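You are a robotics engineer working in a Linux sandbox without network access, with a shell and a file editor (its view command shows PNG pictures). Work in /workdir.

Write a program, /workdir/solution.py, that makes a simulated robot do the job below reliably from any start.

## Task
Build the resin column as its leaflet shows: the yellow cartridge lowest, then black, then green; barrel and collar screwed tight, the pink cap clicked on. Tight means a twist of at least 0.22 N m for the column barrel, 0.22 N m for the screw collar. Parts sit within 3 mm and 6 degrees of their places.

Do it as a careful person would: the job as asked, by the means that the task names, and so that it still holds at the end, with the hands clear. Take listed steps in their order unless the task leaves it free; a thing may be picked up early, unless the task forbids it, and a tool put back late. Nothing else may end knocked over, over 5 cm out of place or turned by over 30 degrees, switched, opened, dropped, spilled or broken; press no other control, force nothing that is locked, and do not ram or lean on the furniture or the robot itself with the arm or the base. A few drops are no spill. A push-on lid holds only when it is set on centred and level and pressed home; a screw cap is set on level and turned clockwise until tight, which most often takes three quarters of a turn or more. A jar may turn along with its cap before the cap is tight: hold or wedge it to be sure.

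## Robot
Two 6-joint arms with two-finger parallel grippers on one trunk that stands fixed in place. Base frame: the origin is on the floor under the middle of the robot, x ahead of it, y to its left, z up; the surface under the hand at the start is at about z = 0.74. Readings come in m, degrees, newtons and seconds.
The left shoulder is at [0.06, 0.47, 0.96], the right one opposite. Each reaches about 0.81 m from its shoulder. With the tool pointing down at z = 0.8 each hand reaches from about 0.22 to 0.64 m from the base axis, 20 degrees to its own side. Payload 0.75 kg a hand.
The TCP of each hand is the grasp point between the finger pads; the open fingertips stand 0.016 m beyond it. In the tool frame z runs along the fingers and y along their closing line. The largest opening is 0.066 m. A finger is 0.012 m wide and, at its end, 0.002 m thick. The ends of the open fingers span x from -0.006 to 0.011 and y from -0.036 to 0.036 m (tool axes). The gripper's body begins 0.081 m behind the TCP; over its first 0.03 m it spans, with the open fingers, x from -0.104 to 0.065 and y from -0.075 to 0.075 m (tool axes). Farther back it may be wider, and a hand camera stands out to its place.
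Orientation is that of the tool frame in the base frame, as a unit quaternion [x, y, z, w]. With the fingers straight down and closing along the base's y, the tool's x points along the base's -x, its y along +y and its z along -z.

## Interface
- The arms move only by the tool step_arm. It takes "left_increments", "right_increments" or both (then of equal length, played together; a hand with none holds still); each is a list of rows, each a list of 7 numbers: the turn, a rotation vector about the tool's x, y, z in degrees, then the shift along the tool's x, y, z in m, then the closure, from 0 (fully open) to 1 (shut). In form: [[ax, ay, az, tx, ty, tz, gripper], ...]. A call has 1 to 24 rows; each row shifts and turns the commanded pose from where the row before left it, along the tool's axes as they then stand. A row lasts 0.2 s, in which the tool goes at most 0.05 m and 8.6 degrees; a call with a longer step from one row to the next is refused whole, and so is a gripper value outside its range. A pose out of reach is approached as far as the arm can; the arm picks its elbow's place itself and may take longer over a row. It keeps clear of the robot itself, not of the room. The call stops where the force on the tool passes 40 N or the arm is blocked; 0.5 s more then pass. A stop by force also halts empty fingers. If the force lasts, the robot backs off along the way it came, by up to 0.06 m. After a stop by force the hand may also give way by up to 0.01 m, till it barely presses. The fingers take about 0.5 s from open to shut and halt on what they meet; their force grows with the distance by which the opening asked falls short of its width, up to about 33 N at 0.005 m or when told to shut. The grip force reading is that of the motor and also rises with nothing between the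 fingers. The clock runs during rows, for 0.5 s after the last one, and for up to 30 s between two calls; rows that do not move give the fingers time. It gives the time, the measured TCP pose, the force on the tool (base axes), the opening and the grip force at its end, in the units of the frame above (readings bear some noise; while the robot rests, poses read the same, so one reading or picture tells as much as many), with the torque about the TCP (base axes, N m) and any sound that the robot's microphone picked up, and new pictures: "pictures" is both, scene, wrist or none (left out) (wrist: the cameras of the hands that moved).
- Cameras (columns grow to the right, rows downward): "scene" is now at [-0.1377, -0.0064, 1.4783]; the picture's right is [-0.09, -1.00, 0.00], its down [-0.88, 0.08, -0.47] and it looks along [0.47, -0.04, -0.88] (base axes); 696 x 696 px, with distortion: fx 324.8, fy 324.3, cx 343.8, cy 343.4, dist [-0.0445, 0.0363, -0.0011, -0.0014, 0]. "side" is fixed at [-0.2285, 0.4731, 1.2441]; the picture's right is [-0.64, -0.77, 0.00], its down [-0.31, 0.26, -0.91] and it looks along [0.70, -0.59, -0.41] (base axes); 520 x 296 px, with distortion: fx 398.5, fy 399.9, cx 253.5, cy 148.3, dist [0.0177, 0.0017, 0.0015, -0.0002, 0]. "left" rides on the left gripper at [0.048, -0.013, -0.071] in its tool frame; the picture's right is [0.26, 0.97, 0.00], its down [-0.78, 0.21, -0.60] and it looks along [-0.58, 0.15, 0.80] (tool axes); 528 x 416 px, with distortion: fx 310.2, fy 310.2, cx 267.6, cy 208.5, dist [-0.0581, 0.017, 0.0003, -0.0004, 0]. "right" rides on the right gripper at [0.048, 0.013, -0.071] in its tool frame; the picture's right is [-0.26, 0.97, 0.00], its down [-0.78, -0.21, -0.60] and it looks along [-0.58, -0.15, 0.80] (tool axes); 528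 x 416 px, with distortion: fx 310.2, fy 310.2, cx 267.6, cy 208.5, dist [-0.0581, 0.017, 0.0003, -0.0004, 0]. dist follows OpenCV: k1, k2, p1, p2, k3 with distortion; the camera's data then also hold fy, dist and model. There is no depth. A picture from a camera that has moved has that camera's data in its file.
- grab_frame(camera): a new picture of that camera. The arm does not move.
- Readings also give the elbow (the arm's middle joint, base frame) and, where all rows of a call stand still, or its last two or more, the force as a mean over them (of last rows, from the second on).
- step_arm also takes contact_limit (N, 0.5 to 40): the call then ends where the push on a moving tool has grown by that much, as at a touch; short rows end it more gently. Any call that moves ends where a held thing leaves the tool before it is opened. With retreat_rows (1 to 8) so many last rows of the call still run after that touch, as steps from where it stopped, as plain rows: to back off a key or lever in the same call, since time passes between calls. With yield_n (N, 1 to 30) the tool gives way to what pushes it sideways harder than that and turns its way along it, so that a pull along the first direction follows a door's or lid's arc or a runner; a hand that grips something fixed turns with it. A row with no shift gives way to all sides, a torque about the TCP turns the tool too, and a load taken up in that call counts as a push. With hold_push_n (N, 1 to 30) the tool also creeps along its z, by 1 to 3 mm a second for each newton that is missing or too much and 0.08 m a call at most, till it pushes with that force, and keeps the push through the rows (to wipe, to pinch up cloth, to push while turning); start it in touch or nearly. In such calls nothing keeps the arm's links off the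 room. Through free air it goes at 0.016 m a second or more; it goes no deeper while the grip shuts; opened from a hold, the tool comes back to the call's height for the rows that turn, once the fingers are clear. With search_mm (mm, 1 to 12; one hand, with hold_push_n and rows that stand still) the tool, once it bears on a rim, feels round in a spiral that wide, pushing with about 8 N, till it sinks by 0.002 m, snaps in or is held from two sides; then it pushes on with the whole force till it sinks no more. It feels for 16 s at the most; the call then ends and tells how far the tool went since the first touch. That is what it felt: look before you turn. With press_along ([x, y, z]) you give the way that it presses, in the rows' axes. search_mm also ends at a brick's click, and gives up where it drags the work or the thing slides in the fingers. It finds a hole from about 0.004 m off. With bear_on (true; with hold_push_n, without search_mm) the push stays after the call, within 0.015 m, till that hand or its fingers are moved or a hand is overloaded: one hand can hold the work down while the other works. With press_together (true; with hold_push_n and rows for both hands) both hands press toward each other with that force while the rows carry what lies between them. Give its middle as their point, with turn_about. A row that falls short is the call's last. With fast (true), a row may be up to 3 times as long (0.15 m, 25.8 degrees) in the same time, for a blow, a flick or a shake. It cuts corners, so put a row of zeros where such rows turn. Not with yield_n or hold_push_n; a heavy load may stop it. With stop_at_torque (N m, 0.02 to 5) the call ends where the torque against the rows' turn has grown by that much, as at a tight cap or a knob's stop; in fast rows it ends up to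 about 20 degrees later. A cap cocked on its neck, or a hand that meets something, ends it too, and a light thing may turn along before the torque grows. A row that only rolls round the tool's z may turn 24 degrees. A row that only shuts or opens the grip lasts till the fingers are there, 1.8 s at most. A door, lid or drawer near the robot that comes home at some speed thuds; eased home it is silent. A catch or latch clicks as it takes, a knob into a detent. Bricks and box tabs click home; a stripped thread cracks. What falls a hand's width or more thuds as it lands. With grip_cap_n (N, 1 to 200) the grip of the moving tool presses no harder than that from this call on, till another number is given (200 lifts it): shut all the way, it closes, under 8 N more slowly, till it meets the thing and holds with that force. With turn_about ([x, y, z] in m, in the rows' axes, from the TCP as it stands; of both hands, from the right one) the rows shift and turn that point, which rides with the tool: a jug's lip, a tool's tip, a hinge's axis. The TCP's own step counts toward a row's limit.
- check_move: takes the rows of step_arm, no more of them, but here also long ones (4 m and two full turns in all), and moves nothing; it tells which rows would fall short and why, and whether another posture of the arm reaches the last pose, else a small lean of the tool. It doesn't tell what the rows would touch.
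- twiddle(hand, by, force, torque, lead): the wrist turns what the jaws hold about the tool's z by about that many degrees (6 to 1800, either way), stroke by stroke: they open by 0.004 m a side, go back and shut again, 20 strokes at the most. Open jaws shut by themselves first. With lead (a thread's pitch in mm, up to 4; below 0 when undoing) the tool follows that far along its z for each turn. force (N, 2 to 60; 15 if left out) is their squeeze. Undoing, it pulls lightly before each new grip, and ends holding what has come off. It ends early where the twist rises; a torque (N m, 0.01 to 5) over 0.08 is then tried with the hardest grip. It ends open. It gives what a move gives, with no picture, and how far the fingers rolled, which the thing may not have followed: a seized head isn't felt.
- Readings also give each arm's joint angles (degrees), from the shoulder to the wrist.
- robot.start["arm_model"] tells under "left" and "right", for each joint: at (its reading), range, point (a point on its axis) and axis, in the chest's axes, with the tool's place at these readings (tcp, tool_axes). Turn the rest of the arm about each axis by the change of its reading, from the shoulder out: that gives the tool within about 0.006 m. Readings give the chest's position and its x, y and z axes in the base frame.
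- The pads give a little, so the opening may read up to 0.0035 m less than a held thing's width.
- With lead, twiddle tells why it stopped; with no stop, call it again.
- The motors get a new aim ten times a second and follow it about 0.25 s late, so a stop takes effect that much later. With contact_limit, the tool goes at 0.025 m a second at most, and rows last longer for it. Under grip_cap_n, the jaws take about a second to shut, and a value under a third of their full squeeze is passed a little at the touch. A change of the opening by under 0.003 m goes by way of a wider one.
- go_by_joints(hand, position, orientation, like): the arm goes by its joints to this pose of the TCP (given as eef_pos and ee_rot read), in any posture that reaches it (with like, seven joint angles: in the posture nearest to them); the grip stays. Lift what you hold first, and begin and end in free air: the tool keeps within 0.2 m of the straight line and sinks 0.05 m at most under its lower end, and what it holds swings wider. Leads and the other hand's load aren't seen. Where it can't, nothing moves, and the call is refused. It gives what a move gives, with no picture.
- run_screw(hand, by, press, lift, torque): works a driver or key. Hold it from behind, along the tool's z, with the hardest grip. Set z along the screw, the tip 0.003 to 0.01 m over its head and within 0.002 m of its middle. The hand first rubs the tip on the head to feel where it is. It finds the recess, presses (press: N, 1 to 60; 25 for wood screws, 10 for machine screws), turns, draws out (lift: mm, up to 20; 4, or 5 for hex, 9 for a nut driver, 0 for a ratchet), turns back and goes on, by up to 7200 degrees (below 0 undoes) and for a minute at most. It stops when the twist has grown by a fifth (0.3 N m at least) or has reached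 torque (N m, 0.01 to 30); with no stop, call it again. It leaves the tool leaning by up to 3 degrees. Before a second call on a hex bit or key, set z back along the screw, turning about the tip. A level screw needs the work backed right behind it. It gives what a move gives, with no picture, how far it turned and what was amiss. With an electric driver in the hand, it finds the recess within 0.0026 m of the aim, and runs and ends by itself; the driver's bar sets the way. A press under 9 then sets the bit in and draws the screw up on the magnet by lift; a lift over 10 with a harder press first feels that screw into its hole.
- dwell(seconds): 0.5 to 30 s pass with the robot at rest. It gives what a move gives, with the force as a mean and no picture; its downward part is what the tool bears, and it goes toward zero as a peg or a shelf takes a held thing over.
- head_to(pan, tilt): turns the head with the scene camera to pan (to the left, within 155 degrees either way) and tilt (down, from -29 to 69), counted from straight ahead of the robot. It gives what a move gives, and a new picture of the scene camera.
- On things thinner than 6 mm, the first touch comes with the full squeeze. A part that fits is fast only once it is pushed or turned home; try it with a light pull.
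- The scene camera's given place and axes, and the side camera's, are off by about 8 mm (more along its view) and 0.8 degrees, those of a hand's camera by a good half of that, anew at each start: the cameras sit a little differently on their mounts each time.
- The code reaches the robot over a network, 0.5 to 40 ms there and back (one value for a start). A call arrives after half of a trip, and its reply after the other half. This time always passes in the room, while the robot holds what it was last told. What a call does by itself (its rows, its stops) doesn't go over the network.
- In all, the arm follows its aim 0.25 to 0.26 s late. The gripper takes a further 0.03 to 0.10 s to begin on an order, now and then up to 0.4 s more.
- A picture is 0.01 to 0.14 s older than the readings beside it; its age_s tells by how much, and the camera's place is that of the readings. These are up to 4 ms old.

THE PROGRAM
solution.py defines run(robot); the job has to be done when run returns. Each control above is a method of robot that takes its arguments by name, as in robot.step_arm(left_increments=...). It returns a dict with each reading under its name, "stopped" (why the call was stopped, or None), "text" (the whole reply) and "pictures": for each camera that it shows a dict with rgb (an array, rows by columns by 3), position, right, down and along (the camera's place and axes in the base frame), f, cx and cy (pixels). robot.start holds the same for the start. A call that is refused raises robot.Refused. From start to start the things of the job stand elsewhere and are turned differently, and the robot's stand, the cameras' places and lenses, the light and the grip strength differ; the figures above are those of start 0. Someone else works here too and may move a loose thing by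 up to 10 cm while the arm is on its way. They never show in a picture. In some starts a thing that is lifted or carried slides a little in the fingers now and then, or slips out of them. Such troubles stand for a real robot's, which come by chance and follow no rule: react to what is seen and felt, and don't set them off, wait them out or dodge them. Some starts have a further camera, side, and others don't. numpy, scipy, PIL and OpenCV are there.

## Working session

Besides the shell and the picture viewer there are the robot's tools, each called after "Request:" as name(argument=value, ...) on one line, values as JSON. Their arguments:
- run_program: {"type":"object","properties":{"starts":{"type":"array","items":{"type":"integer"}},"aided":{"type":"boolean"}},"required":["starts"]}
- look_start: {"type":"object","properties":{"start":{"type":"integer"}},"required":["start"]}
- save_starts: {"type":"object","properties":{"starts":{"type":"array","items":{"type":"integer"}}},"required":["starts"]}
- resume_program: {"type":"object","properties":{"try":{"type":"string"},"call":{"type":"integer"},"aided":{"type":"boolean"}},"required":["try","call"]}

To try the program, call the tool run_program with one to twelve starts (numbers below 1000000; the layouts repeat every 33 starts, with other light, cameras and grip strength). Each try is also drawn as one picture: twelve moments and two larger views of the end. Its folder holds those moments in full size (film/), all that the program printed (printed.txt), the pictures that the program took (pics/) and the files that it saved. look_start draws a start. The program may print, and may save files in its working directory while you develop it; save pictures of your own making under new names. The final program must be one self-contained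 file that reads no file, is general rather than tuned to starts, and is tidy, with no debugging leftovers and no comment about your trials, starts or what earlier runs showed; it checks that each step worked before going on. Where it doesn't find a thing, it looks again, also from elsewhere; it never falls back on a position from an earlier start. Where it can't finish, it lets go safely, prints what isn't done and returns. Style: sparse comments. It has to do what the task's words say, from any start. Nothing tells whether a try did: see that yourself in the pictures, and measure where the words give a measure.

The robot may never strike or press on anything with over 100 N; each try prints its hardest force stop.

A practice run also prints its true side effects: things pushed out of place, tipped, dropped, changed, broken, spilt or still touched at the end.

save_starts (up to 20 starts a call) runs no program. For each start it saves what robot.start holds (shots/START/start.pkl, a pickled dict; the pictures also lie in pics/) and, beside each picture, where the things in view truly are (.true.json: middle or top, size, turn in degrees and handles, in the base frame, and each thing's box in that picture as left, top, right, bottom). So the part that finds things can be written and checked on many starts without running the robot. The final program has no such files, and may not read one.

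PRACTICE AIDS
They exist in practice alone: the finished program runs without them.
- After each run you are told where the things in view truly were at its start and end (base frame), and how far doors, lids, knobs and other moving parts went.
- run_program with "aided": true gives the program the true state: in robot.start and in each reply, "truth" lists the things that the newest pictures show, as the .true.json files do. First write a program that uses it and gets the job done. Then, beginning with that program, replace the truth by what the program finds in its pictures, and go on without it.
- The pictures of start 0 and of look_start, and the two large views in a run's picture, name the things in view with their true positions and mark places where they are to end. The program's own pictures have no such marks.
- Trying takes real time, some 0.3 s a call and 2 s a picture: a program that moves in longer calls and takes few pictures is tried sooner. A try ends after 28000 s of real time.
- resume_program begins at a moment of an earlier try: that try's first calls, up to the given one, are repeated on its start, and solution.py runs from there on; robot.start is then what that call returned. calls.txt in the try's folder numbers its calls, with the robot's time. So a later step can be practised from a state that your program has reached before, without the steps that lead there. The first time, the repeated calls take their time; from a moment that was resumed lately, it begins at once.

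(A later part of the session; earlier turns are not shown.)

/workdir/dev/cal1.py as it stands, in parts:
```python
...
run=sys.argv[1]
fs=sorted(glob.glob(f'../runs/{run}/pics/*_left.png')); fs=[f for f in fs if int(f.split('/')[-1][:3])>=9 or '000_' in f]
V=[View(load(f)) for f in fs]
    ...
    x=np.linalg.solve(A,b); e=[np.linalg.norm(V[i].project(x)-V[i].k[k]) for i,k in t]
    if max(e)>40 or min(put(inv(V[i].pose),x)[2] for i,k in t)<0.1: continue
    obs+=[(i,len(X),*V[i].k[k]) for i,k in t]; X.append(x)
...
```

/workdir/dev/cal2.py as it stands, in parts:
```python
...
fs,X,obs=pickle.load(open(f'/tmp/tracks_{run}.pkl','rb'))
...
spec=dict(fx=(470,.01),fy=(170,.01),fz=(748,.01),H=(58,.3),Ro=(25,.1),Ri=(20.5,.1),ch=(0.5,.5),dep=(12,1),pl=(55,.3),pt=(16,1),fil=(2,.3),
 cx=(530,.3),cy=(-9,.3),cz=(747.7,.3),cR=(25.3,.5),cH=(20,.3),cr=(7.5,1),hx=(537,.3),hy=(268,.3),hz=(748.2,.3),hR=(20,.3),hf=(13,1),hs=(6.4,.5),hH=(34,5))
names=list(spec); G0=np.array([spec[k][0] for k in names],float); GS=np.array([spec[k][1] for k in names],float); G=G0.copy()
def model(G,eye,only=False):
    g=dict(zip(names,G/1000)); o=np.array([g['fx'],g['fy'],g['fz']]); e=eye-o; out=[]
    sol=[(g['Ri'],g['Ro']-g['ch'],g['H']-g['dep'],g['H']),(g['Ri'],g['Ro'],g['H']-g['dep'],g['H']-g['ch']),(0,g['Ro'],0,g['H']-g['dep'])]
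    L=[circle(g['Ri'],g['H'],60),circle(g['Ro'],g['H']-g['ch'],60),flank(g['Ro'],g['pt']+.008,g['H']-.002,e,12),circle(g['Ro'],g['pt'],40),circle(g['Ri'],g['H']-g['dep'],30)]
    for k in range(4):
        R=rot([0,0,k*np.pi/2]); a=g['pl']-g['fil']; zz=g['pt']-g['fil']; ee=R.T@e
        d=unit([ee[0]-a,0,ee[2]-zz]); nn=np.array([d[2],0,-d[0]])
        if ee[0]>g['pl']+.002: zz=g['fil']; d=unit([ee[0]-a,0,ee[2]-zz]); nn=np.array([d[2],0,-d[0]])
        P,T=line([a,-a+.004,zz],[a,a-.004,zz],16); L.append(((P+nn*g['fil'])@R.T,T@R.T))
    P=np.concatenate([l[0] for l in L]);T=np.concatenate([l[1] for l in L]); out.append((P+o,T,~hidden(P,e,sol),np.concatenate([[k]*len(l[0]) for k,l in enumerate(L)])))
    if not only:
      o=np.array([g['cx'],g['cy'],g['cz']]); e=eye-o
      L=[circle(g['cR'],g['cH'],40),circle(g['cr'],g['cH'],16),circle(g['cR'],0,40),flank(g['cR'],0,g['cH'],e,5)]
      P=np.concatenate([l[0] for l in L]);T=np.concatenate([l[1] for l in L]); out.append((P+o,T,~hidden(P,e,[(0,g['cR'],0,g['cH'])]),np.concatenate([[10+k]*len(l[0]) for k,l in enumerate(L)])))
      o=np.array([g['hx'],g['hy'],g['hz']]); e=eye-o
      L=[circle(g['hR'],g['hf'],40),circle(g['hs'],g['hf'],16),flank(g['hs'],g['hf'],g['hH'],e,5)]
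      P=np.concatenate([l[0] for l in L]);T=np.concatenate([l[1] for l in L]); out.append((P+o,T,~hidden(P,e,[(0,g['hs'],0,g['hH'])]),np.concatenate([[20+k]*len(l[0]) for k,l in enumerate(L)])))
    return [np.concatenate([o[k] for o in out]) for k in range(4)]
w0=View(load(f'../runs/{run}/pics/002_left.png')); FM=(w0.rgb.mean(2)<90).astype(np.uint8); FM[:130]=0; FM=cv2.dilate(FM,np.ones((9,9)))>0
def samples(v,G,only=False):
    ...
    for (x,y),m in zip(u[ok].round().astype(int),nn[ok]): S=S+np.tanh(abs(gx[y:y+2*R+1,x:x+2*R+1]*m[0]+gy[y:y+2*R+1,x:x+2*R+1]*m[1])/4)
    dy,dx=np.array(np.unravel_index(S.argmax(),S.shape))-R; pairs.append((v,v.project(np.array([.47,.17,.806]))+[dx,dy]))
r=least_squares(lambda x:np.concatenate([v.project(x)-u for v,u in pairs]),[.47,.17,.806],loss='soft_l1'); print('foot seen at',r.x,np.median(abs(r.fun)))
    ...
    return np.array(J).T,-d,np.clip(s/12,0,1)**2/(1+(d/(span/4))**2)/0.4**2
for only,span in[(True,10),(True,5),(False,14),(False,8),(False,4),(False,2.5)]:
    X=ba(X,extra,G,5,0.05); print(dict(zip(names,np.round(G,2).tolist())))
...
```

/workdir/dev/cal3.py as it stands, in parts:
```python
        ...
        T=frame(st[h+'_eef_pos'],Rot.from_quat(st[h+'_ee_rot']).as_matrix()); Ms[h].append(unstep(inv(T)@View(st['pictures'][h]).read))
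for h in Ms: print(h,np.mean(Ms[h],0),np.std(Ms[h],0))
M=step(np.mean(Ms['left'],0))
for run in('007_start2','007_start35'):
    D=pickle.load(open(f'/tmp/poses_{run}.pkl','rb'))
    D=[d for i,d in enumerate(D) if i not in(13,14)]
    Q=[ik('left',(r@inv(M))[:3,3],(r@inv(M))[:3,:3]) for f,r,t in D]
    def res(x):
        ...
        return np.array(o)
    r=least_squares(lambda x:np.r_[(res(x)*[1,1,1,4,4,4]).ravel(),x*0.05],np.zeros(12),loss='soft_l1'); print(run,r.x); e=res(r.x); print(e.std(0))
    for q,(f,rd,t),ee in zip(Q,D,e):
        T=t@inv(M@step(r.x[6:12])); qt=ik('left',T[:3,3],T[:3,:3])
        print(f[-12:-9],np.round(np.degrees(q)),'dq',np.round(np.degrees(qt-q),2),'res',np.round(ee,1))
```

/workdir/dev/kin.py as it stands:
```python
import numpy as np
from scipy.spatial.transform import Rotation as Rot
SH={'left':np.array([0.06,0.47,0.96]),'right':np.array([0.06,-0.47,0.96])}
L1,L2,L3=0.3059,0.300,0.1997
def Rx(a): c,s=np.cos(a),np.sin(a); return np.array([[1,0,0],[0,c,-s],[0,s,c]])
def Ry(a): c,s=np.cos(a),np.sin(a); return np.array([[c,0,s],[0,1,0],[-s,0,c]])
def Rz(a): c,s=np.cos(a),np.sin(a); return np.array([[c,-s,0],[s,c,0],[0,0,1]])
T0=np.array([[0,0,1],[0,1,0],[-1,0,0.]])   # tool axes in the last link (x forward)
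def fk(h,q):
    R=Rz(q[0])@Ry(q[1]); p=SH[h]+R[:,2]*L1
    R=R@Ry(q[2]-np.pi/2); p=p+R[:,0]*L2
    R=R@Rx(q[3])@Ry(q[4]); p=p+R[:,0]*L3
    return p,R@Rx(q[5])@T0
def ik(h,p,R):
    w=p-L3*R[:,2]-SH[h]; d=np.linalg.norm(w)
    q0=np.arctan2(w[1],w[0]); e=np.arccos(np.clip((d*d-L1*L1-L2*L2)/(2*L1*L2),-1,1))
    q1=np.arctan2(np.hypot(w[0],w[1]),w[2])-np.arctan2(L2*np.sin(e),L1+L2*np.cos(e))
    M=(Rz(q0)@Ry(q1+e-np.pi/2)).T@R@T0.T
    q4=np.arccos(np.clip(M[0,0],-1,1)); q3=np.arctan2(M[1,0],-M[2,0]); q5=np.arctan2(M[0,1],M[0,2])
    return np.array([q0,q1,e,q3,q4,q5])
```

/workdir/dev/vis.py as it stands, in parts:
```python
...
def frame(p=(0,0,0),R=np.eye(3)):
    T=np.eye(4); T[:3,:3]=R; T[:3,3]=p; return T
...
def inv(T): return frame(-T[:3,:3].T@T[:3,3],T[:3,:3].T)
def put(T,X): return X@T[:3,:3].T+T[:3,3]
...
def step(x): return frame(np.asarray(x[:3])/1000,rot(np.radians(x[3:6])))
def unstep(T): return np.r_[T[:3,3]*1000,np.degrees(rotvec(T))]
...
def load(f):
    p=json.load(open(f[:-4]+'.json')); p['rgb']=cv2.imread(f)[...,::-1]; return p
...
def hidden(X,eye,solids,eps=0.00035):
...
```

Request:
run_program(starts=[9,30,12,42], aided=true)

```text
start 9: the program ran to its end; ended at 76 s after 49 calls; force stops 0; side effects: none; picture: runs/008_start9/film.png
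truly, at the start (base frame, m): large frit middle [0.37, 0.235, 0.761], turned -90.0 degrees; seal ring middle [0.37, 0.005, 0.76], turned -90.0 degrees; resin cartridge middle [0.313, 0.054, 0.763], turned -154.0 degrees; carbon cartridge middle [0.314, 0.306, 0.764], turned 164.0 degrees; guard cartridge middle [0.433, 0.305, 0.764], turned -166.0 degrees; small frit middle [0.37, 0.32, 0.761], turned -90.0 degrees; column head middle [0.532, 0.253, 0.77], turned -100.0 degrees; column barrel middle [0.464, 0.241, 0.802], turned 27.0 degrees; screw collar middle [0.324, -0.096, 0.758], turned -57.0 degrees; luer cap middle [0.463, -0.077, 0.756], turned -26.0 degrees; column foot middle [0.47, 0.12, 0.778], turned -90.0 degrees; column kit board middle [0.44, 0.12, 0.75], turned -90.0 degrees; blue scrub top middle [0.47, 0.585, 0.758]; folded scrub top middle [0.459, -0.324, 0.769], turned -89.0 degrees; folded scrub top middle [0.476, -0.319, 0.749], turned -91.0 degrees; resin column leaflet middle [0.733, 0.081, 0.873], turned -90.0 degrees
truly, at the end (base frame, m): large frit middle [0.37, 0.235, 0.761], turned -90.0 degrees; seal ring middle [0.37, 0.005, 0.76], turned -90.0 degrees; resin cartridge middle [0.313, 0.054, 0.763], turned -154.0 degrees; carbon cartridge middle [0.314, 0.306, 0.764], turned 164.0 degrees; guard cartridge middle [0.433, 0.305, 0.764], turned -166.0 degrees; small frit middle [0.37, 0.32, 0.761], turned -90.0 degrees; column head middle [0.532, 0.253, 0.77], turned -100.0 degrees; column barrel middle [0.464, 0.241, 0.802], turned 27.0 degrees; screw collar middle [0.324, -0.096, 0.758], turned -57.0 degrees; luer cap middle [0.463, -0.077, 0.756], turned -26.0 degrees; column foot middle [0.47, 0.12, 0.778], turned -90.0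 degrees; column kit board middle [0.44, 0.12, 0.75], turned -90.0 degrees; resin column leaflet middle [0.733, 0.081, 0.873], turned -90.0 degrees; folded scrub top middle [0.459, -0.324, 0.769], turned -89.0 degrees; folded scrub top middle [0.476, -0.319, 0.749], turned -91.0 degrees
57 -0.31  0.24] [-4.9, 4.2, 1.0] 0.066 None
27 left [0.47 0.12 0.87] reach 0.464 err [ 2.   2.1 -1.5] [ 0.81 -0.39  0.18] [0.2, -0.2, 1.4] 0.066 None
28 left [0.47 0.12 0.89] reach 0.468 err [ -1.    4.7 -16.2] [1.78 0.79 0.31] [1.1, -0.6, -3.9] 0.066 None
29 left [0.47 0.12 0.87] reach 0.464 err [1.2 1.4 2.9] [ 0.52 -0.55  0.11] [0.4, 0.1, 3.0] 0.066 None
30 left [0.47 0.12 0.85] reach 0.460 err [1.7 1.2 4. ] [ 0.38 -0.63  0.1 ] [0.9, 0.0, 2.1] 0.066 None
31 left [0.47 0.12 0.87] reach 0.464 err [ -2.5   5.4 -15.9] [1.83 0.86 0.16] [0.3, -0.7, -4.1] 0.066 None
32 left [0.47 0.12 0.87] reach 0.463 err [ -1.1   3.1 -13.2] [1.74 0.38 0.19] [1.4, -1.9, -3.5] 0.066 None
33 left [0.47 0.12 0.87] reach 0.464 err [ -1.6   4.7 -14.1] [1.44 0.75 0.1 ] [0.1, 0.6, -4.1] 0.066 None
34 left [0.47 0.12 0.87] reach 0.468 err [ 0.1  3.1 -3.4] [ 0.68  0.14 -0.03] [-3.4, 3.2, -0.1] 0.066 None
35 left [0.47 0.12 0.87] reach 0.464 err [ 1.1  1.8 -9.3] [1.21 0.21 0.32] [5.4, -5.2, -0.9] 0.066 None
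36 left [0.47 0.12 0.87] reach 0.493 err [-0.4  1.7 -0.6] [ 0.51 -0.68  0.09] [-5.3, 4.1, 0.1] 0.066 None
37 left [0.47 0.12 0.87] reach 0.464 err [  1.2   2.4 -11.8] [1.17 0.72 0.17] [7.4, -5.4, -1.6] 0.066 None
38 left [0.47 0.12 0.87] reach 0.436 err [  2.1   3.  -11.6] [1.42 1.06 0.31] [6.6, -5.7, -2.9] 0.066 None
39 left [0.47 0.12 0.87] reach 0.464 err [0.  2.9 0.2] [ 0.79 -0.38  0.29] [-5.3, 4.3, 0.0] 0.066 None
40 left [0.47 0.12 0.87] reach 0.464 err [-0.2  2.4  0.2] [ 0.59 -0.18  0.58] [-1.7, 1.4, 1.7] 0.066 None
41 left [0.47 0.12 0.87] reach 0.464 err [-0.3  1.9  0.2] [ 0.72 -0.38  0.01] [-1.8, 1.4, 1.5] 0.066 None
42 left [0.47 0.12 0.87] reach 0.464 err [-0.2  1.9  0.2] [ 0.67 -0.24  0.08] [-3.8, 3.7, 0.6] 0.066 None
43 left [0.47 0.12 0.87] reach 0.464 err [0.5 2.5 0. ] [ 0.79 -0.38  0.29] [-3.3, 2.4, 0.6] 0.066 None
44 left [0.37 0.22 0.92] reach 0.396 err [ 0.6 -2.1 -4.9] [ 1.08 -0.27 -0.15] [4.4, -4.3, -1.9] 0.066 None
45 left [0.29 0.12 0.9 ] reach 0.415 err [0.  0.7 0.5] [ 0.5  -0.57 -0.06] [-0.8, 1.6, 0.1] 0.066 None
46 left [ 0.32 -0.03  0.9 ] reach 0.565 err [ 1.   1.  -2.5] [ 1.03 -0.44  0.09] [-3.4, 10.2, -2.0] 0.066 None
47 left [0.37 0.32 0.95] reach 0.329 err [ 3.5 -1.8 -0.5] [ 0.64  0.16 -0.02] [5.3, -3.7, -1.4] 0.066 None
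48 left [0.49 0.32 0.93] reach 0.461 err [-1.3 -1.  -0.7] [ 0.23 -0.2   0.05] [-5.9, 1.5, -0.6] 0.066 None
49 left [0.45 0.02 0.88] reach 0.564 err [3.  1.6 0.2] [ 0.83 -0.15 -0.09] [-5.8, 9.2, 0.1] 0.066 None
T 116.92007422447205 76.5

start 30: the program ran to its end; ended at 77 s after 49 calls; force stops 0; side effects: none; picture: runs/008_start30/film.png
truly, at the start (base frame, m): large frit middle [0.37, 0.285, 0.76], turned -90.0 degrees; seal ring middle [0.37, 0.055, 0.76], turned -90.0 degrees; resin cartridge middle [0.44, 0.07, 0.763], turned -122.0 degrees; carbon cartridge middle [0.352, -0.032, 0.763], turned -101.0 degrees; guard cartridge middle [0.276, 0.133, 0.756], turned 82.0 degrees; small frit middle [0.37, 0.37, 0.761], turned -90.0 degrees; column head middle [0.291, 0.187, 0.765], turned 144.0 degrees; column barrel middle [0.459, 0.315, 0.802], turned -161.0 degrees; screw collar middle [0.537, 0.032, 0.758], turned 51.0 degrees; luer cap middle [0.284, 0.049, 0.748], turned 17.0 degrees; column foot middle [0.47, 0.17, 0.777], turned -90.0 degrees; column kit board middle [0.44, 0.17, 0.749], turned -90.0 degrees; folded scrub top middle [0.459, -0.274, 0.769], turned -89.0 degrees; folded scrub top middle [0.476, -0.269, 0.749], turned -91.0 degrees; resin column leaflet middle [0.716, 0.172, 0.873], turned -88.0 degrees
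truly, at the end (base frame, m): large frit middle [0.37, 0.285, 0.76], turned -90.0 degrees; seal ring middle [0.37, 0.055, 0.76], turned -90.0 degrees; resin cartridge middle [0.44, 0.07, 0.763], turned -122.0 degrees; carbon cartridge middle [0.352, -0.032, 0.763], turned -101.0 degrees; guard cartridge middle [0.276, 0.133, 0.756], turned 82.0 degrees; small frit middle [0.37, 0.37, 0.761], turned -90.0 degrees; column head middle [0.291, 0.187, 0.765], turned 144.0 degrees; column barrel middle [0.459, 0.315, 0.802], turned -161.0 degrees; screw collar middle [0.537, 0.032, 0.758], turned 51.0 degrees; luer cap middle [0.284, 0.049, 0.748], turned 17.0 degrees; column foot middle [0.47, 0.17, 0.777], turned -90.0 degrees; column kit board middle [0.44, 0.17, 0.749], turned -90.0 degrees; resin column leaflet middle [0.716, 0.172, 0.873], turned -88.0 degrees; folded scrub top middle [0.459, -0.274, 0.769], turned -89.0 degrees; folded scrub top middle [0.476, -0.269, 0.749], turned -91.0 degrees
0662 None
27 left [0.47 0.17 0.87] reach 0.433 err [-2.6  0.2 -0.3] [ 0.41 -0.02  0.28] [-4.3, 3.5, -1.1] 0.0662 None
28 left [0.47 0.17 0.89] reach 0.438 err [ -4.3   1.2 -10.7] [1.13 0.97 0.13] [0.6, 0.3, -4.1] 0.0662 None
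29 left [0.47 0.17 0.87] reach 0.433 err [ 1.4 -0.9  7.3] [-0.15 -0.72  0.09] [1.4, -1.2, 3.1] 0.0662 None
30 left [0.47 0.17 0.85] reach 0.429 err [ 0.9 -0.8  7.8] [ 0.   -0.62  0.14] [1.0, 0.4, 3.1] 0.0662 None
31 left [0.47 0.17 0.87] reach 0.433 err [ -4.1   3.1 -10.9] [1.1  0.87 0.14] [1.2, -0.8, -4.1] 0.0662 None
32 left [0.47 0.17 0.87] reach 0.435 err [-3.8  1.6 -6.6] [0.79 0.45 0.13] [-2.2, 1.6, -2.0] 0.0662 None
33 left [0.47 0.17 0.87] reach 0.433 err [-1.7  3.6 -8.7] [0.96 0.79 0.12] [0.2, -0.1, -3.1] 0.0662 None
34 left [0.47 0.17 0.87] reach 0.435 err [-1.2  3.  -4.6] [0.43 0.59 0.03] [-2.2, 2.3, -2.2] 0.0662 None
35 left [0.47 0.17 0.87] reach 0.433 err [-2.3 -0.2 -6.6] [ 0.9   0.55 -0.  ] [1.6, -1.5, -1.1] 0.0662 None
36 left [0.47 0.17 0.87] reach 0.463 err [-1.6  0.   0.2] [ 0.2  -0.22 -0.1 ] [-6.3, 3.9, 0.4] 0.0662 None
37 left [0.47 0.17 0.87] reach 0.433 err [-0.1 -0.9 -7.4] [ 0.71  0.59 -0.19] [7.0, -5.5, -1.6] 0.0662 None
38 left [0.47 0.17 0.87] reach 0.405 err [-0.3 -1.2 -6.5] [ 0.6   0.91 -0.05] [5.3, -4.6, -3.3] 0.0662 None
39 left [0.47 0.17 0.87] reach 0.433 err [-2.2  0.9  1.1] [ 0.21 -0.07  0.03] [-6.5, 3.8, -0.1] 0.0662 None
40 left [0.47 0.17 0.87] reach 0.433 err [-1.1  0.8  0.4] [ 0.26 -0.02  0.65] [-3.8, 1.9, 1.9] 0.0662 None
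41 left [0.47 0.17 0.87] reach 0.433 err [-1.6  0.   0.5] [0.24 0.03 0.02] [-3.3, 1.9, 0.6] 0.0662 None
42 left [0.47 0.17 0.87] reach 0.433 err [-0.9  0.1  0.8] [ 0.35 -0.31 -0.22] [-2.2, 1.1, 0.1] 0.0662 None
43 left [0.47 0.17 0.87] reach 0.433 err [-1.1  0.2  0.7] [ 0.27 -0.09  0.27] [-3.1, 2.4, -0.6] 0.0662 None
44 left [0.37 0.27 0.92] reach 0.369 err [ 1.4 -5.4 -4. ] [ 0.11  0.11 -0.13] [6.0, -3.4, -1.9] 0.0662 None
45 left [0.29 0.17 0.9 ] reach 0.375 err [ 0.   4.4 -1.1] [ 0.41 -0.44 -0.07] [-2.7, 4.1, -0.7] 0.0662 None
46 left [0.32 0.02 0.9 ] reach 0.522 err [ 1.4  4.4 -2.8] [ 0.46 -0.44  0.04] [-3.5, 7.9, -1.2] 0.0662 None
47 left [0.37 0.37 0.95] reach 0.314 err [ 3.1 -4.6  0.3] [-0.05 -0.    0.23] [5.0, -1.9, -1.1] 0.0662 None
48 left [0.49 0.37 0.93] reach 0.451 err [-2.3 -2.3 -2.4] [-0.32  0.26  0.25] [-6.5, 1.4, -1.4] 0.0662 None
49 left [0.45 0.07 0.88] reach 0.524 err [-2.4 -1.8  0.7] [ 0.38  0.19 -0.17] [-6.1, 7.6, -1.2] 0.0662 None
T 118.50810670852661 76.9

start 12: the program ran to its end; ended at 78 s after 49 calls; force stops 0; side effects: none; picture: runs/008_start12/film.png
truly, at the start (base frame, m): large frit middle [0.37, 0.235, 0.761], turned -90.0 degrees; seal ring middle [0.37, 0.005, 0.76], turned -90.0 degrees; resin cartridge middle [0.514, -0.073, 0.763], turned -4.0 degrees; carbon cartridge middle [0.559, 0.123, 0.763], turned -180.0 degrees; guard cartridge middle [0.507, 0.208, 0.763], turned 1.0 degrees; small frit middle [0.37, 0.32, 0.761], turned -90.0 degrees; column head middle [0.291, 0.305, 0.765], turned -126.0 degrees; column barrel middle [0.543, 0.261, 0.802], turned 88.0 degrees; screw collar middle [0.314, 0.149, 0.758], turned 80.0 degrees; luer cap middle [0.48, -0.005, 0.756], turned 62.0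 degrees; column kit board middle [0.44, 0.12, 0.749], turned -90.0 degrees; column foot middle [0.47, 0.12, 0.777], turned -90.0 degrees; blue scrub top middle [0.47, 0.585, 0.758]; folded scrub top middle [0.459, -0.324, 0.769], turned -89.0 degrees; folded scrub top middle [0.476, -0.319, 0.749], turned -91.0 degrees
truly, at the end (base frame, m): large frit middle [0.37, 0.235, 0.761], turned -90.0 degrees; seal ring middle [0.37, 0.005, 0.76], turned -90.0 degrees; resin cartridge middle [0.514, -0.073, 0.763], turned -4.0 degrees; carbon cartridge middle [0.559, 0.123, 0.763], turned -180.0 degrees; guard cartridge middle [0.507, 0.208, 0.763], turned 1.0 degrees; small frit middle [0.37, 0.32, 0.761], turned -90.0 degrees; column head middle [0.291, 0.305, 0.765], turned -126.0 degrees; column barrel middle [0.543, 0.261, 0.802], turned 88.0 degrees; screw collar middle [0.314, 0.149, 0.758], turned 80.0 degrees; luer cap middle [0.48, -0.005, 0.756], turned 62.0 degrees; column foot middle [0.47, 0.12, 0.777], turned -90.0 degrees; column kit board middle [0.44, 0.12, 0.749], turned -90.0 degrees; resin column leaflet middle [0.739, 0.098, 0.873], turned -92.0 degrees; folded scrub top middle [0.459, -0.324, 0.769], turned -89.0 degrees; folded scrub top middle [0.476, -0.319, 0.749], turned -91.0 degrees
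None
27 left [0.47 0.12 0.87] reach 0.464 err [1.7 1.4 0.3] [ 0.66 -0.34  0.37] [-1.2, 1.5, 0.7] 0.0661 None
28 left [0.47 0.12 0.89] reach 0.468 err [ -1.    3.8 -15.9] [1.67 0.82 0.28] [0.1, 0.4, -4.0] 0.0661 None
29 left [0.47 0.12 0.87] reach 0.464 err [ 3.3 -0.8  4.9] [ 0.11 -0.65  0.16] [1.0, -0.3, 1.9] 0.0661 None
30 left [0.47 0.12 0.85] reach 0.460 err [ 2.6 -0.2  5.9] [ 0.11 -0.65  0.16] [0.3, -0.8, 3.2] 0.0661 None
31 left [0.47 0.12 0.87] reach 0.464 err [ -1.8   4.3 -15.6] [1.71 0.93 0.28] [0.3, -0.5, -3.5] 0.0661 None
32 left [0.47 0.12 0.87] reach 0.463 err [  0.8   1.7 -11. ] [1.04 0.1  0.08] [4.9, -3.8, -2.6] 0.0661 None
33 left [0.47 0.12 0.87] reach 0.464 err [ -1.4   3.3 -12.8] [ 1.32  0.65 -0.05] [-0.2, 0.4, -3.8] 0.0661 None
34 left [0.47 0.12 0.87] reach 0.468 err [-1.6  1.9 -4. ] [0.56 0.31 0.19] [-2.5, 4.2, -1.1] 0.0661 None
35 left [0.47 0.12 0.87] reach 0.464 err [ 1.1  1.2 -8.8] [1.16 0.14 0.47] [5.9, -4.9, -1.5] 0.0661 None
36 left [0.47 0.12 0.87] reach 0.493 err [-1.   1.   0.4] [ 0.45 -0.43  0.17] [-7.2, 4.7, -0.2] 0.0661 None
37 left [0.47 0.12 0.87] reach 0.464 err [  0.5   1.4 -10.2] [1.35 0.55 0.23] [7.5, -5.3, -2.6] 0.0661 None
38 left [0.47 0.12 0.87] reach 0.436 err [  1.1   1.9 -10.1] [1.38 0.81 0.19] [6.4, -5.3, -2.6] 0.0661 None
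39 left [0.47 0.12 0.87] reach 0.464 err [-0.9  0.8  1. ] [ 0.5  -0.43 -0.13] [-5.4, 4.4, 0.6] 0.0661 None
40 left [0.47 0.12 0.87] reach 0.464 err [-0.9  1.   0.5] [ 0.45 -0.13  0.17] [-5.6, 4.7, 0.1] 0.0661 None
41 left [0.47 0.12 0.87] reach 0.464 err [-0.3  1.4  0.7] [ 0.6  -0.32  0.13] [-3.9, 2.8, 0.4] 0.0661 None
42 left [0.47 0.12 0.87] reach 0.464 err [-0.5  1.1  0.7] [ 0.59 -0.25 -0.19] [-4.5, 3.8, 0.3] 0.0661 None
43 left [0.47 0.12 0.87] reach 0.464 err [0.3 0.7 1.4] [ 0.49 -0.28  0.11] [-3.6, 1.9, 1.2] 0.0661 None
44 left [0.37 0.22 0.92] reach 0.396 err [ 1.4 -0.4 -3.8] [ 0.86 -0.08  0.18] [3.3, -3.7, -1.2] 0.0661 None
45 left [0.29 0.12 0.9 ] reach 0.415 err [ 0.3  2.3 -1.4] [ 0.81 -0.74  0.09] [-2.0, 3.4, 0.6] 0.0661 None
46 left [ 0.32 -0.03  0.9 ] reach 0.565 err [ 0.8  1.4 -3.5] [ 0.58 -0.78 -0.06] [-4.3, 10.4, -1.5] 0.0661 None
47 left [0.37 0.32 0.95] reach 0.329 err [ 0.8 -2.  -1.1] [ 0.68 -0.08  0.12] [5.8, -3.2, -0.1] 0.0661 None
48 left [0.49 0.32 0.93] reach 0.461 err [-2.8 -0.1  1.9] [ 0.2  -0.43  0.32] [-7.5, 2.0, -0.1] 0.0661 None
49 left [0.45 0.02 0.88] reach 0.564 err [-0.1  0.4 -1.1] [ 0.53 -0.28 -0.37] [-6.8, 8.4, -0.3] 0.0661 None
T 118.16595077514648 77.9

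start 42: the program ran to its end; ended at 77 s after 49 calls; force stops 0; side effects: none; picture: runs/008_start42/film.png
truly, at the start (base frame, m): large frit middle [0.37, 0.235, 0.761], turned -90.0 degrees; seal ring middle [0.37, 0.005, 0.76], turned -90.0 degrees; resin cartridge middle [0.313, 0.054, 0.763], turned -154.0 degrees; carbon cartridge middle [0.314, 0.306, 0.764], turned 164.0 degrees; guard cartridge middle [0.433, 0.305, 0.764], turned -166.0 degrees; small frit middle [0.37, 0.32, 0.761], turned -90.0 degrees; column head middle [0.532, 0.253, 0.77], turned -100.0 degrees; column barrel middle [0.464, 0.241, 0.802], turned 27.0 degrees; screw collar middle [0.324, -0.096, 0.758], turned -57.0 degrees; luer cap middle [0.463, -0.077, 0.756], turned -26.0 degrees; column foot middle [0.47, 0.12, 0.778], turned -90.0 degrees; column kit board middle [0.44, 0.12, 0.75], turned -90.0 degrees; blue scrub top middle [0.47, 0.585, 0.758]; folded scrub top middle [0.459, -0.324, 0.769], turned -89.0 degrees; folded scrub top middle [0.476, -0.319, 0.749], turned -91.0 degrees; resin column leaflet middle [0.733, 0.081, 0.873], turned -90.0 degrees
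truly, at the end (base frame, m): large frit middle [0.37, 0.235, 0.761], turned -90.0 degrees; seal ring middle [0.37, 0.005, 0.76], turned -90.0 degrees; resin cartridge middle [0.313, 0.054, 0.763], turned -154.0 degrees; carbon cartridge middle [0.314, 0.306, 0.764], turned 164.0 degrees; guard cartridge middle [0.433, 0.305, 0.764], turned -166.0 degrees; small frit middle [0.37, 0.32, 0.761], turned -90.0 degrees; column head middle [0.532, 0.253, 0.77], turned -100.0 degrees; column barrel middle [0.464, 0.241, 0.802], turned 27.0 degrees; screw collar middle [0.324, -0.096, 0.758], turned -57.0 degrees; luer cap middle [0.463, -0.077, 0.756], turned -26.0 degrees; column foot middle [0.47, 0.12, 0.778], turned -90.0 degrees; column kit board middle [0.44, 0.12, 0.75], turned -90.0 degrees; resin column leaflet middle [0.733, 0.081, 0.873], turned -90.0 degrees; folded scrub top middle [0.459, -0.324, 0.769], turned -89.0 degrees; folded scrub top middle [0.476, -0.319, 0.749], turned -91.0 degrees
42 -0.03] [-5.6, 4.1, 1.6] 0.066 None
27 left [0.47 0.12 0.87] reach 0.464 err [ 1.7  1.6 -0.3] [ 0.65 -0.45  0.27] [1.5, -1.5, 0.9] 0.066 None
28 left [0.47 0.12 0.89] reach 0.468 err [ -1.    4.2 -14.8] [1.6  0.59 0.27] [0.7, -0.8, -3.1] 0.066 None
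29 left [0.47 0.12 0.87] reach 0.464 err [2.6 0.5 3.5] [ 0.2  -0.83  0.05] [1.1, -0.3, 2.7] 0.066 None
30 left [0.47 0.12 0.85] reach 0.460 err [2.9 0.2 4.1] [ 0.15 -0.9   0.2 ] [0.9, -0.7, 2.0] 0.066 None
31 left [0.47 0.12 0.87] reach 0.464 err [ -1.6   4.9 -16.3] [1.63 0.69 0.26] [0.2, -0.1, -3.9] 0.066 None
32 left [0.47 0.12 0.87] reach 0.463 err [  0.4   2.3 -12.8] [1.24 0.06 0.26] [4.1, -3.4, -2.7] 0.066 None
33 left [0.47 0.12 0.87] reach 0.464 err [ -1.9   4.9 -13.6] [1.65 0.69 0.15] [0.6, -1.1, -3.2] 0.066 None
34 left [0.47 0.12 0.87] reach 0.468 err [-1.5  3.3 -5.5] [ 0.58  0.17 -0.06] [-2.0, 2.6, -0.8] 0.066 None
35 left [0.47 0.12 0.87] reach 0.464 err [ 0.1  1.8 -9.9] [1.33 0.2  0.38] [5.5, -5.6, -2.1] 0.066 None
36 left [0.47 0.12 0.87] reach 0.493 err [-1.3  1.3  1.4] [ 0.49 -0.68  0.2 ] [-5.4, 5.1, 0.1] 0.066 None
37 left [0.47 0.12 0.87] reach 0.464 err [  0.8   1.7 -10.3] [1.01 0.66 0.26] [7.0, -6.0, -2.4] 0.066 None
38 left [0.47 0.12 0.87] reach 0.436 err [ 0.4  2.2 -9.4] [1.38 0.69 0.44] [5.8, -5.2, -2.7] 0.066 None
39 left [0.47 0.12 0.87] reach 0.464 err [-1.1  1.4  1.8] [ 0.79 -0.52  0.05] [-5.2, 4.1, 0.0] 0.066 None
40 left [0.47 0.12 0.87] reach 0.464 err [-0.6  0.9  0.8] [ 0.3  -0.36 -0.13] [-1.4, 1.4, 0.3] 0.066 None
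41 left [0.47 0.12 0.87] reach 0.464 err [-0.5  1.7  0.6] [ 0.6  -0.32  0.13] [-4.4, 4.2, 0.5] 0.066 None
42 left [0.47 0.12 0.87] reach 0.464 err [-0.4  1.9  0.6] [ 0.51 -0.19  0.28] [-3.9, 3.3, 1.8] 0.066 None
43 left [0.47 0.12 0.87] reach 0.464 err [-0.3  1.1  0.8] [ 0.4  -0.28 -0.06] [-2.5, 2.4, 1.5] 0.066 None
44 left [0.37 0.22 0.92] reach 0.396 err [-0.8  1.3 -5.7] [0.68 0.08 0.05] [2.8, -3.4, -2.1] 0.066 None
45 left [0.29 0.12 0.9 ] reach 0.415 err [-0.7  3.4 -0.9] [ 0.5  -0.46  0.17] [-2.7, 4.9, -0.4] 0.066 None
46 left [ 0.32 -0.03  0.9 ] reach 0.565 err [ 2.   2.7 -2.8] [ 0.66 -0.67  0.29] [-3.2, 8.4, 0.1] 0.066 None
47 left [0.37 0.32 0.95] reach 0.329 err [-0.7 -0.6 -3.2] [0.49 0.09 0.08] [5.6, -2.8, -0.7] 0.066 None
48 left [0.49 0.32 0.93] reach 0.461 err [-3.1 -0.1  0.2] [ 0.17 -0.29  0.05] [-6.5, 1.4, -0.9] 0.066 None
49 left [0.45 0.02 0.88] reach 0.564 err [-1.2  1.5 -0.9] [ 0.6  -0.51 -0.13] [-6.0, 9.2, -0.1] 0.066 None
T 118.36734247207642 77.2
```

```bash
cd /workdir; grep -h "^T\|SKIP" runs/008*/printed.txt
```

```text
T 118.16595077514648 77.9
T 118.50810670852661 76.9
T 118.36734247207642 77.2
T 116.92007422447205 76.5
```

```bash
cd /workdir/dev; python3 - <<'E'
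s=open('cal1.py').read()
s=s.replace("fs=[f for f in fs if int(f.split('/')[-1][:3])>=9 or '000_' in f]","WALL=fs.pop(1)").replace("max(e)>40","max(e)>50")
open('cal1.py','w').write(s)
s=open('cal2.py').read()
s=s.replace("names=list(spec);","""TR={}
for r in pickle.load(open(f'../runs/{run}/log.pkl','rb')):
    for t in r.get('truth') or []: TR.setdefault(t['name'],t)
for k,nm,sg in(('f','column foot',.01),('c','screw collar',.3),('h','column head',.3)):
    t=TR[nm]; spec[k+'x']=(t['centre'][0]*1000,sg); spec[k+'y']=(t['centre'][1]*1000,sg); spec[k+'z']=(t['foot_top_z'][0]*1000,sg)
HEADOK=TR['column head']['tilt']==0
FT=np.array([spec['fx'][0],spec['fy'][0],spec['fz'][0]+58])/1000
names=list(spec);""").replace("np.array([.47,.17,.806])","FT").replace("[.47,.17,.806]","FT").replace("f'../runs/{run}/pics/002_left.png'","sorted(glob.glob(f'../runs/{run}/pics/*_left.png'))[1]")
s=s.replace("~hidden(P,e,[(0,g['hs'],0,g['hH'])])","~hidden(P,e,[(0,g['hs'],0,g['hH'])])&HEADOK")
s=s.replace("R=50","R=60").replace("(False,14),(False,8)","(False,8)")
s=s.replace("res={}","""# level the scene with the fitted joint offsets
from kin import *
M=step([47.878,-12.763,-70.782,-31.149,-23.95,72.407]); Q=[ik('left',(v.read@inv(M))[:3,3],(v.read@inv(M))[:3,:3]) for v in V]
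C=frame(FT)
def rr(x): return np.array([unstep(inv(frame(*fk('left',q+np.radians(np.r_[0,x[1:6]])))@M@step(x[6:12]))@C@step(x[12:18])@inv(C)@v.pose) for q,v in zip(Q,V)])
x=least_squares(lambda x:np.r_[(rr(x)*[1,1,1,4,4,4]).ravel(),x*0.1],np.zeros(18),loss='soft_l1').x; print('pre',x,np.median(abs(rr(x)),0))
G_=C@step(np.r_[0,0,0,x[15:18]])@inv(C); X=put(G_,X)
for v in V: v.pose=G_@v.pose
res={}""")
open('cal2.py','w').write(s)
s=open('cal3.py').read()
s=s.replace("for run in('007_start2','007_start35'):","for run in sys.argv[2:]:").replace("    D=[d for i,d in enumerate(D) if i not in(13,14)]\n","").replace("for h in Ms: print","for h in []: print").replace("        print(f[-12","        if sys.argv[1]=='v': print(f[-12").replace("print(e.std(0))","print(np.median(abs(e),0))")
open('cal3.py','w').write(s)
E
for s in 9 30 12 42; do (python3 cal1.py 008_start$s >/dev/null; python3 cal2.py 008_start$s | grep "fx\|pre\|seen" | sed -n '1,2p;$p' ); done; python3 cal3.py q 008_start{9,30,12,42}; python3 cal3.py v 008_start9
```

```text
foot seen at [0.465 0.125 0.809] 1.4662906027141105
pre [ 0.    -0.13  -0.081  3.119 -0.857 -1.452 -0.916 -1.64   6.898  0.047  0.518 -0.432  8.856  7.33   1.453  0.607 -2.015  0.582] [0.358 0.385 0.522 0.097 0.052 0.064]
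{'fx': 470.0, 'fy': 120.0, 'fz': 748.0, 'H': 58.37, 'Ro': 25.0, 'Ri': 20.36, 'ch': 0.47, 'dep': 11.79, 'pl': 54.49, 'pt': 16.97, 'fil': 4.04, 'cx': 324.02, 'cy': -95.84, 'cz': 748.13, 'cR': 24.87, 'cH': 19.63, 'cr': 7.39, 'hx': 532.54, 'hy': 253.32, 'hz': 748.99, 'hR': 19.97, 'hf': 12.85, 'hs': 6.32, 'hH': 34.0}
foot seen at [0.467 0.172 0.806] 0.7693853931315715
pre [ 0.    -0.093 -0.193  2.878  1.186 -1.343 -1.558  1.18   0.287 -0.663 -0.354 -0.262  1.176  8.313  2.839  1.295 -0.919  0.08 ] [0.529 0.437 0.345 0.089 0.096 0.06 ]
{'fx': 470.0, 'fy': 170.0, 'fz': 748.0, 'H': 58.73, 'Ro': 24.98, 'Ri': 20.38, 'ch': 0.47, 'dep': 11.83, 'pl': 54.43, 'pt': 17.26, 'fil': 3.7, 'cx': 536.89, 'cy': 31.83, 'cz': 748.94, 'cR': 25.01, 'cH': 19.57, 'cr': 7.58, 'hx': 291.0, 'hy': 187.0, 'hz': 734.0, 'hR': 20.0, 'hf': 13.0, 'hs': 6.4, 'hH': 34.0}
foot seen at [0.472 0.122 0.805] 0.566974499620386
pre [ 0.     0.391 -0.49  -2.938 -0.286 -0.579 -1.813  0.69  -0.535 -0.343 -0.744  0.649 -2.343 -9.835 -0.723 -1.833  1.098  0.558] [0.396 0.289 0.249 0.063 0.056 0.023]
{'fx': 470.0, 'fy': 120.0, 'fz': 748.0, 'H': 58.34, 'Ro': 24.95, 'Ri': 20.29, 'ch': 0.37, 'dep': 11.66, 'pl': 54.93, 'pt': 16.77, 'fil': 4.72, 'cx': 314.02, 'cy': 149.95, 'cz': 748.43, 'cR': 25.17, 'cH': 19.74, 'cr': 7.74, 'hx': 291.0, 'hy': 305.0, 'hz': 734.0, 'hR': 20.0, 'hf': 13.0, 'hs': 6.4, 'hH': 34.0}
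foot seen at [0.471 0.122 0.803] 0.662862325022104
pre [ 0.    -0.404  0.454  3.274 -1.127 -0.608  1.519  2.672 -3.606 -0.354  0.89  -1.741  9.491  9.602  4.075  0.229 -2.086  0.642] [0.309 0.348 0.189 0.059 0.054 0.04 ]
{'fx': 470.0, 'fy': 120.0, 'fz': 748.0, 'H': 57.85, 'Ro': 24.93, 'Ri': 20.38, 'ch': 0.53, 'dep': 11.91, 'pl': 54.45, 'pt': 16.43, 'fil': 3.98, 'cx': 323.79, 'cy': -96.15, 'cz': 747.86, 'cR': 24.98, 'cH': 19.88, 'cr': 7.72, 'hx': 532.22, 'hy': 252.97, 'hz': 748.96, 'hR': 19.81, 'hf': 12.55, 'hs': 6.36, 'hH': 34.0}
008_start9 [-1.456 -0.326  0.409  3.323 -1.001 -1.935 -1.477 -0.67   8.277  0.028  0.714 -0.29 ]
[0.123 0.211 0.187 0.029 0.065 0.037]
008_start30 [-0.852  0.72  -0.807  3.029  1.006 -1.802 -2.427  1.839  2.43  -0.557 -0.393  0.065]
[0.189 0.225 0.278 0.026 0.036 0.037]
008_start12 [ 0.937 -0.487  0.799 -2.929 -0.757 -0.331 -1.313  0.213 -0.067 -0.483 -0.712  0.479]
[0.212 0.187 0.246 0.033 0.046 0.028]
008_start42 [-1.453 -0.258  0.51   3.338 -1.113 -1.097  1.091  1.962 -5.967 -0.432  1.064 -1.766]
[0.15  0.139 0.179 0.04  0.03  0.032]
008_start9 [-1.456 -0.326  0.409  3.323 -1.001 -1.935 -1.477 -0.67   8.277  0.028  0.714 -0.29 ]
[0.123 0.211 0.187 0.029 0.065 0.037]
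000 [-8.  6. 81.  0. 93. -8.] dq [  8.13 -28.54  31.89  -5.23 -17.36   7.43] res [ 97.6  25.7  32.9   8.8 -12.2  -1.2]
003 [-42.  35.  83.   6.  33. -10.] dq [-1.48 -0.73  0.77  4.03 -1.05 -2.29] res [ 0.1  1.2 -2.1 -0.3 -0.2  0.3]
005 [-42.  38.  72.   3.  51.  -7.] dq [-1.49 -0.45  0.8   3.45 -1.6  -2.02] res [ 0.  -0.1  0.5 -0.  -0.3  0. ]
006 [-41.  52.  48.   1.  80.  -5.] dq [-1.5  -0.58  0.87  3.34 -1.48 -1.95] res [ 0.1 -0.4 -0.   0.  -0.3  0. ]
007 [-41.  43.  75.   4.  45.  -7.] dq [-1.35 -0.07 -0.23  3.06 -0.19 -1.76] res [-0.5  0.5 -0.1  0.   0.5 -0.1]
008 [-41.  38.  89.  10.  21. -14.] dq [-1.43 -0.2   0.08  3.02 -0.48 -1.99] res [ 0.   0.3  0.4 -0.   0.3 -0.4]
009 [-33.  41.  79. -29.  41.  60.] dq [-1.53 -0.38  0.61  3.37 -1.35 -1.95] res [ 0.1 -0.2  0.4 -0.2 -0.   0.1]
011 [-37.  44.  65. -10.  60.  42.] dq [-1.4  -0.44  0.71  2.98 -1.44 -1.8 ] res [-0.3 -0.3  0.3  0.  -0.4 -0.1]
012 [-34.  50.  58. -20.  69.  83.] dq [-1.54 -0.37  0.45  3.55 -0.97 -2.33] res [ 0.1 -0.3  0.   0.   0.2 -0.2]
013 [-40.  54.  49.   0.  78.  34.] dq [-1.44 -0.38  0.56  3.16 -1.1  -1.69] res [ 0.  -0.5  0.2  0.1 -0.1  0.2]
014 [-41.  54.  48.   1.  80. -41.] dq [-1.4  -0.42  0.65  3.25 -1.17 -1.59] res [0.1 0.4 0.4 0.1 0.  0.3]
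016 [-46.  46.  68.  18.  56. -54.] dq [-1.35 -0.2   0.03  2.85 -0.59 -1.89] res [-0.2 -0.  -0.2  0.   0.4 -0.4]
017 [-50.  44.  80.  42.  41. -78.] dq [-1.49 -0.3   0.09  2.63 -0.45 -1.77] res [ 0.2  0.1 -0.7 -0.3  0.3 -0.5]
018 [-50.  53.  58.  28.  69. -94.] dq [-1.55 -0.5   0.76  3.56 -1.27 -2.09] res [ 0.3  0.2 -0.4  0.2 -0.2  0.1]
019 [-41.  53.  49.   1.  78. -91.] dq [-1.55 -0.45  0.67  3.82 -1.21 -1.94] res [-0.8  0.2  0.1  0.1 -0.5  0.2]
021 [-41.  44.  68.   3.  55.  53.] dq [-1.56 -0.26  0.32  3.53 -0.88 -2.24] res [-0.3 -0.2  0.1 -0.   0.2 -0.1]
022 [-41.  44.  68.   3.  55. -67.] dq [-1.47 -0.34  0.45  3.41 -1.03 -1.98] res [-0.1  0.1 -0.  -0.  -0.1  0. ]
026 [-41.  41.  80.   5.  37.  -9.] dq [-1.49 -0.28  0.35  3.35 -0.95 -1.96] res [-0.  -0.3  0.1 -0.   0.   0. ]
029 [-42.  39.  81.   5.  36.  -9.] dq [-1.47 -0.31  0.41  3.36 -1.01 -1.96] res [ 0.  -0.   0.1 -0.  -0.   0. ]
031 [-41.  39.  80.   5.  36.  -9.] dq [-1.47 -0.34  0.42  3.36 -0.99 -1.94] res [ 0.  -0.  -0.1 -0.  -0.   0. ]
033 [-41.  39.  80.   5.  36.  -9.] dq [-1.47 -0.31  0.45  3.36 -1.04 -1.97] res [ 0.2 -0.1  0.2 -0.   0.   0. ]
036 [-41.  39.  80.   5.  36.  -9.] dq [-1.5  -0.3   0.38  3.39 -0.97 -2.  ] res [-0.  -0.3  0.1 -0.   0.   0. ]
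038 [-41.  40.  81.   5.  36.  -9.] dq [-1.49 -0.3   0.4   3.37 -0.99 -1.97] res [ 0.1 -0.2  0.1 -0.   0.   0. ]
040 [-41.  40.  81.   5.  36.  -9.] dq [-1.46 -0.27  0.32  3.34 -0.93 -1.92] res [-0.1  0.   0.2 -0.   0.   0. ]
043 [-41.  40.  80.   5.  36.  -9.] dq [-1.48 -0.29  0.39  3.39 -1.   -1.99] res [ 0.  -0.1  0.2 -0.   0.   0. ]
045 [-41.  41.  80.   5.  36.  -8.] dq [-1.46 -0.28  0.34  3.35 -0.96 -1.94] res [-0.2  0.   0.2 -0.   0.   0. ]
048 [-41.  39.  80.   5.  36.  -9.] dq [-1.49 -0.29  0.34  3.4  -0.96 -2.01] res [-0.2 -0.2  0.1 -0.  -0.   0. ]
050 [-41.  39.  80.   5.  36.  -9.] dq [-1.48 -0.31  0.41  3.37 -1.   -1.96] res [ 0.1 -0.1  0.1 -0.   0.   0. ]
052 [-41.  39.  80.   5.  36.  -9.] dq [-1.49 -0.27  0.36  3.41 -0.99 -2.01] res [-0.  -0.2  0.3 -0.   0.   0. ]
054 [-40.  19.  98.   3.  54. -12.] dq [-1.5  -0.33  0.21  3.21 -0.83 -1.89] res [-0.6 -0.6 -0.9  0.1 -0.   0. ]
055 [-60.  24.  94.   9.  55. -45.] dq [-1.51 -0.19  0.1   3.17 -0.69 -1.87] res [-0.1 -0.9 -0.4 -0.   0.2  0. ]
056 [-66.  56.  42.  10.  79. -68.] dq [-1.45 -0.21  0.15  3.28 -0.89 -1.9 ] res [-0.1 -0.5 -0.1  0.   0.  -0. ]
058 [-25.   2. 113.  -2.  45.   6.] dq [-1.39 -0.57  0.17  3.42 -0.45 -1.96] res [-0.3  0.8 -2.3 -0.1  0.1 -0. ]
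059 [-17.  28.  82.  -7.  63.  46.] dq [-1.32 -0.36  0.28  3.36 -0.74 -1.79] res [ 0.8  0.8 -0.9  0.   0.1  0. ]
060 [-54.  58.  42.  18.  69. -59.] dq [-1.47 -0.49  0.79  3.36 -1.24 -2.01] res [ 0.5  0.4  0.2  0.  -0.   0. ]
```

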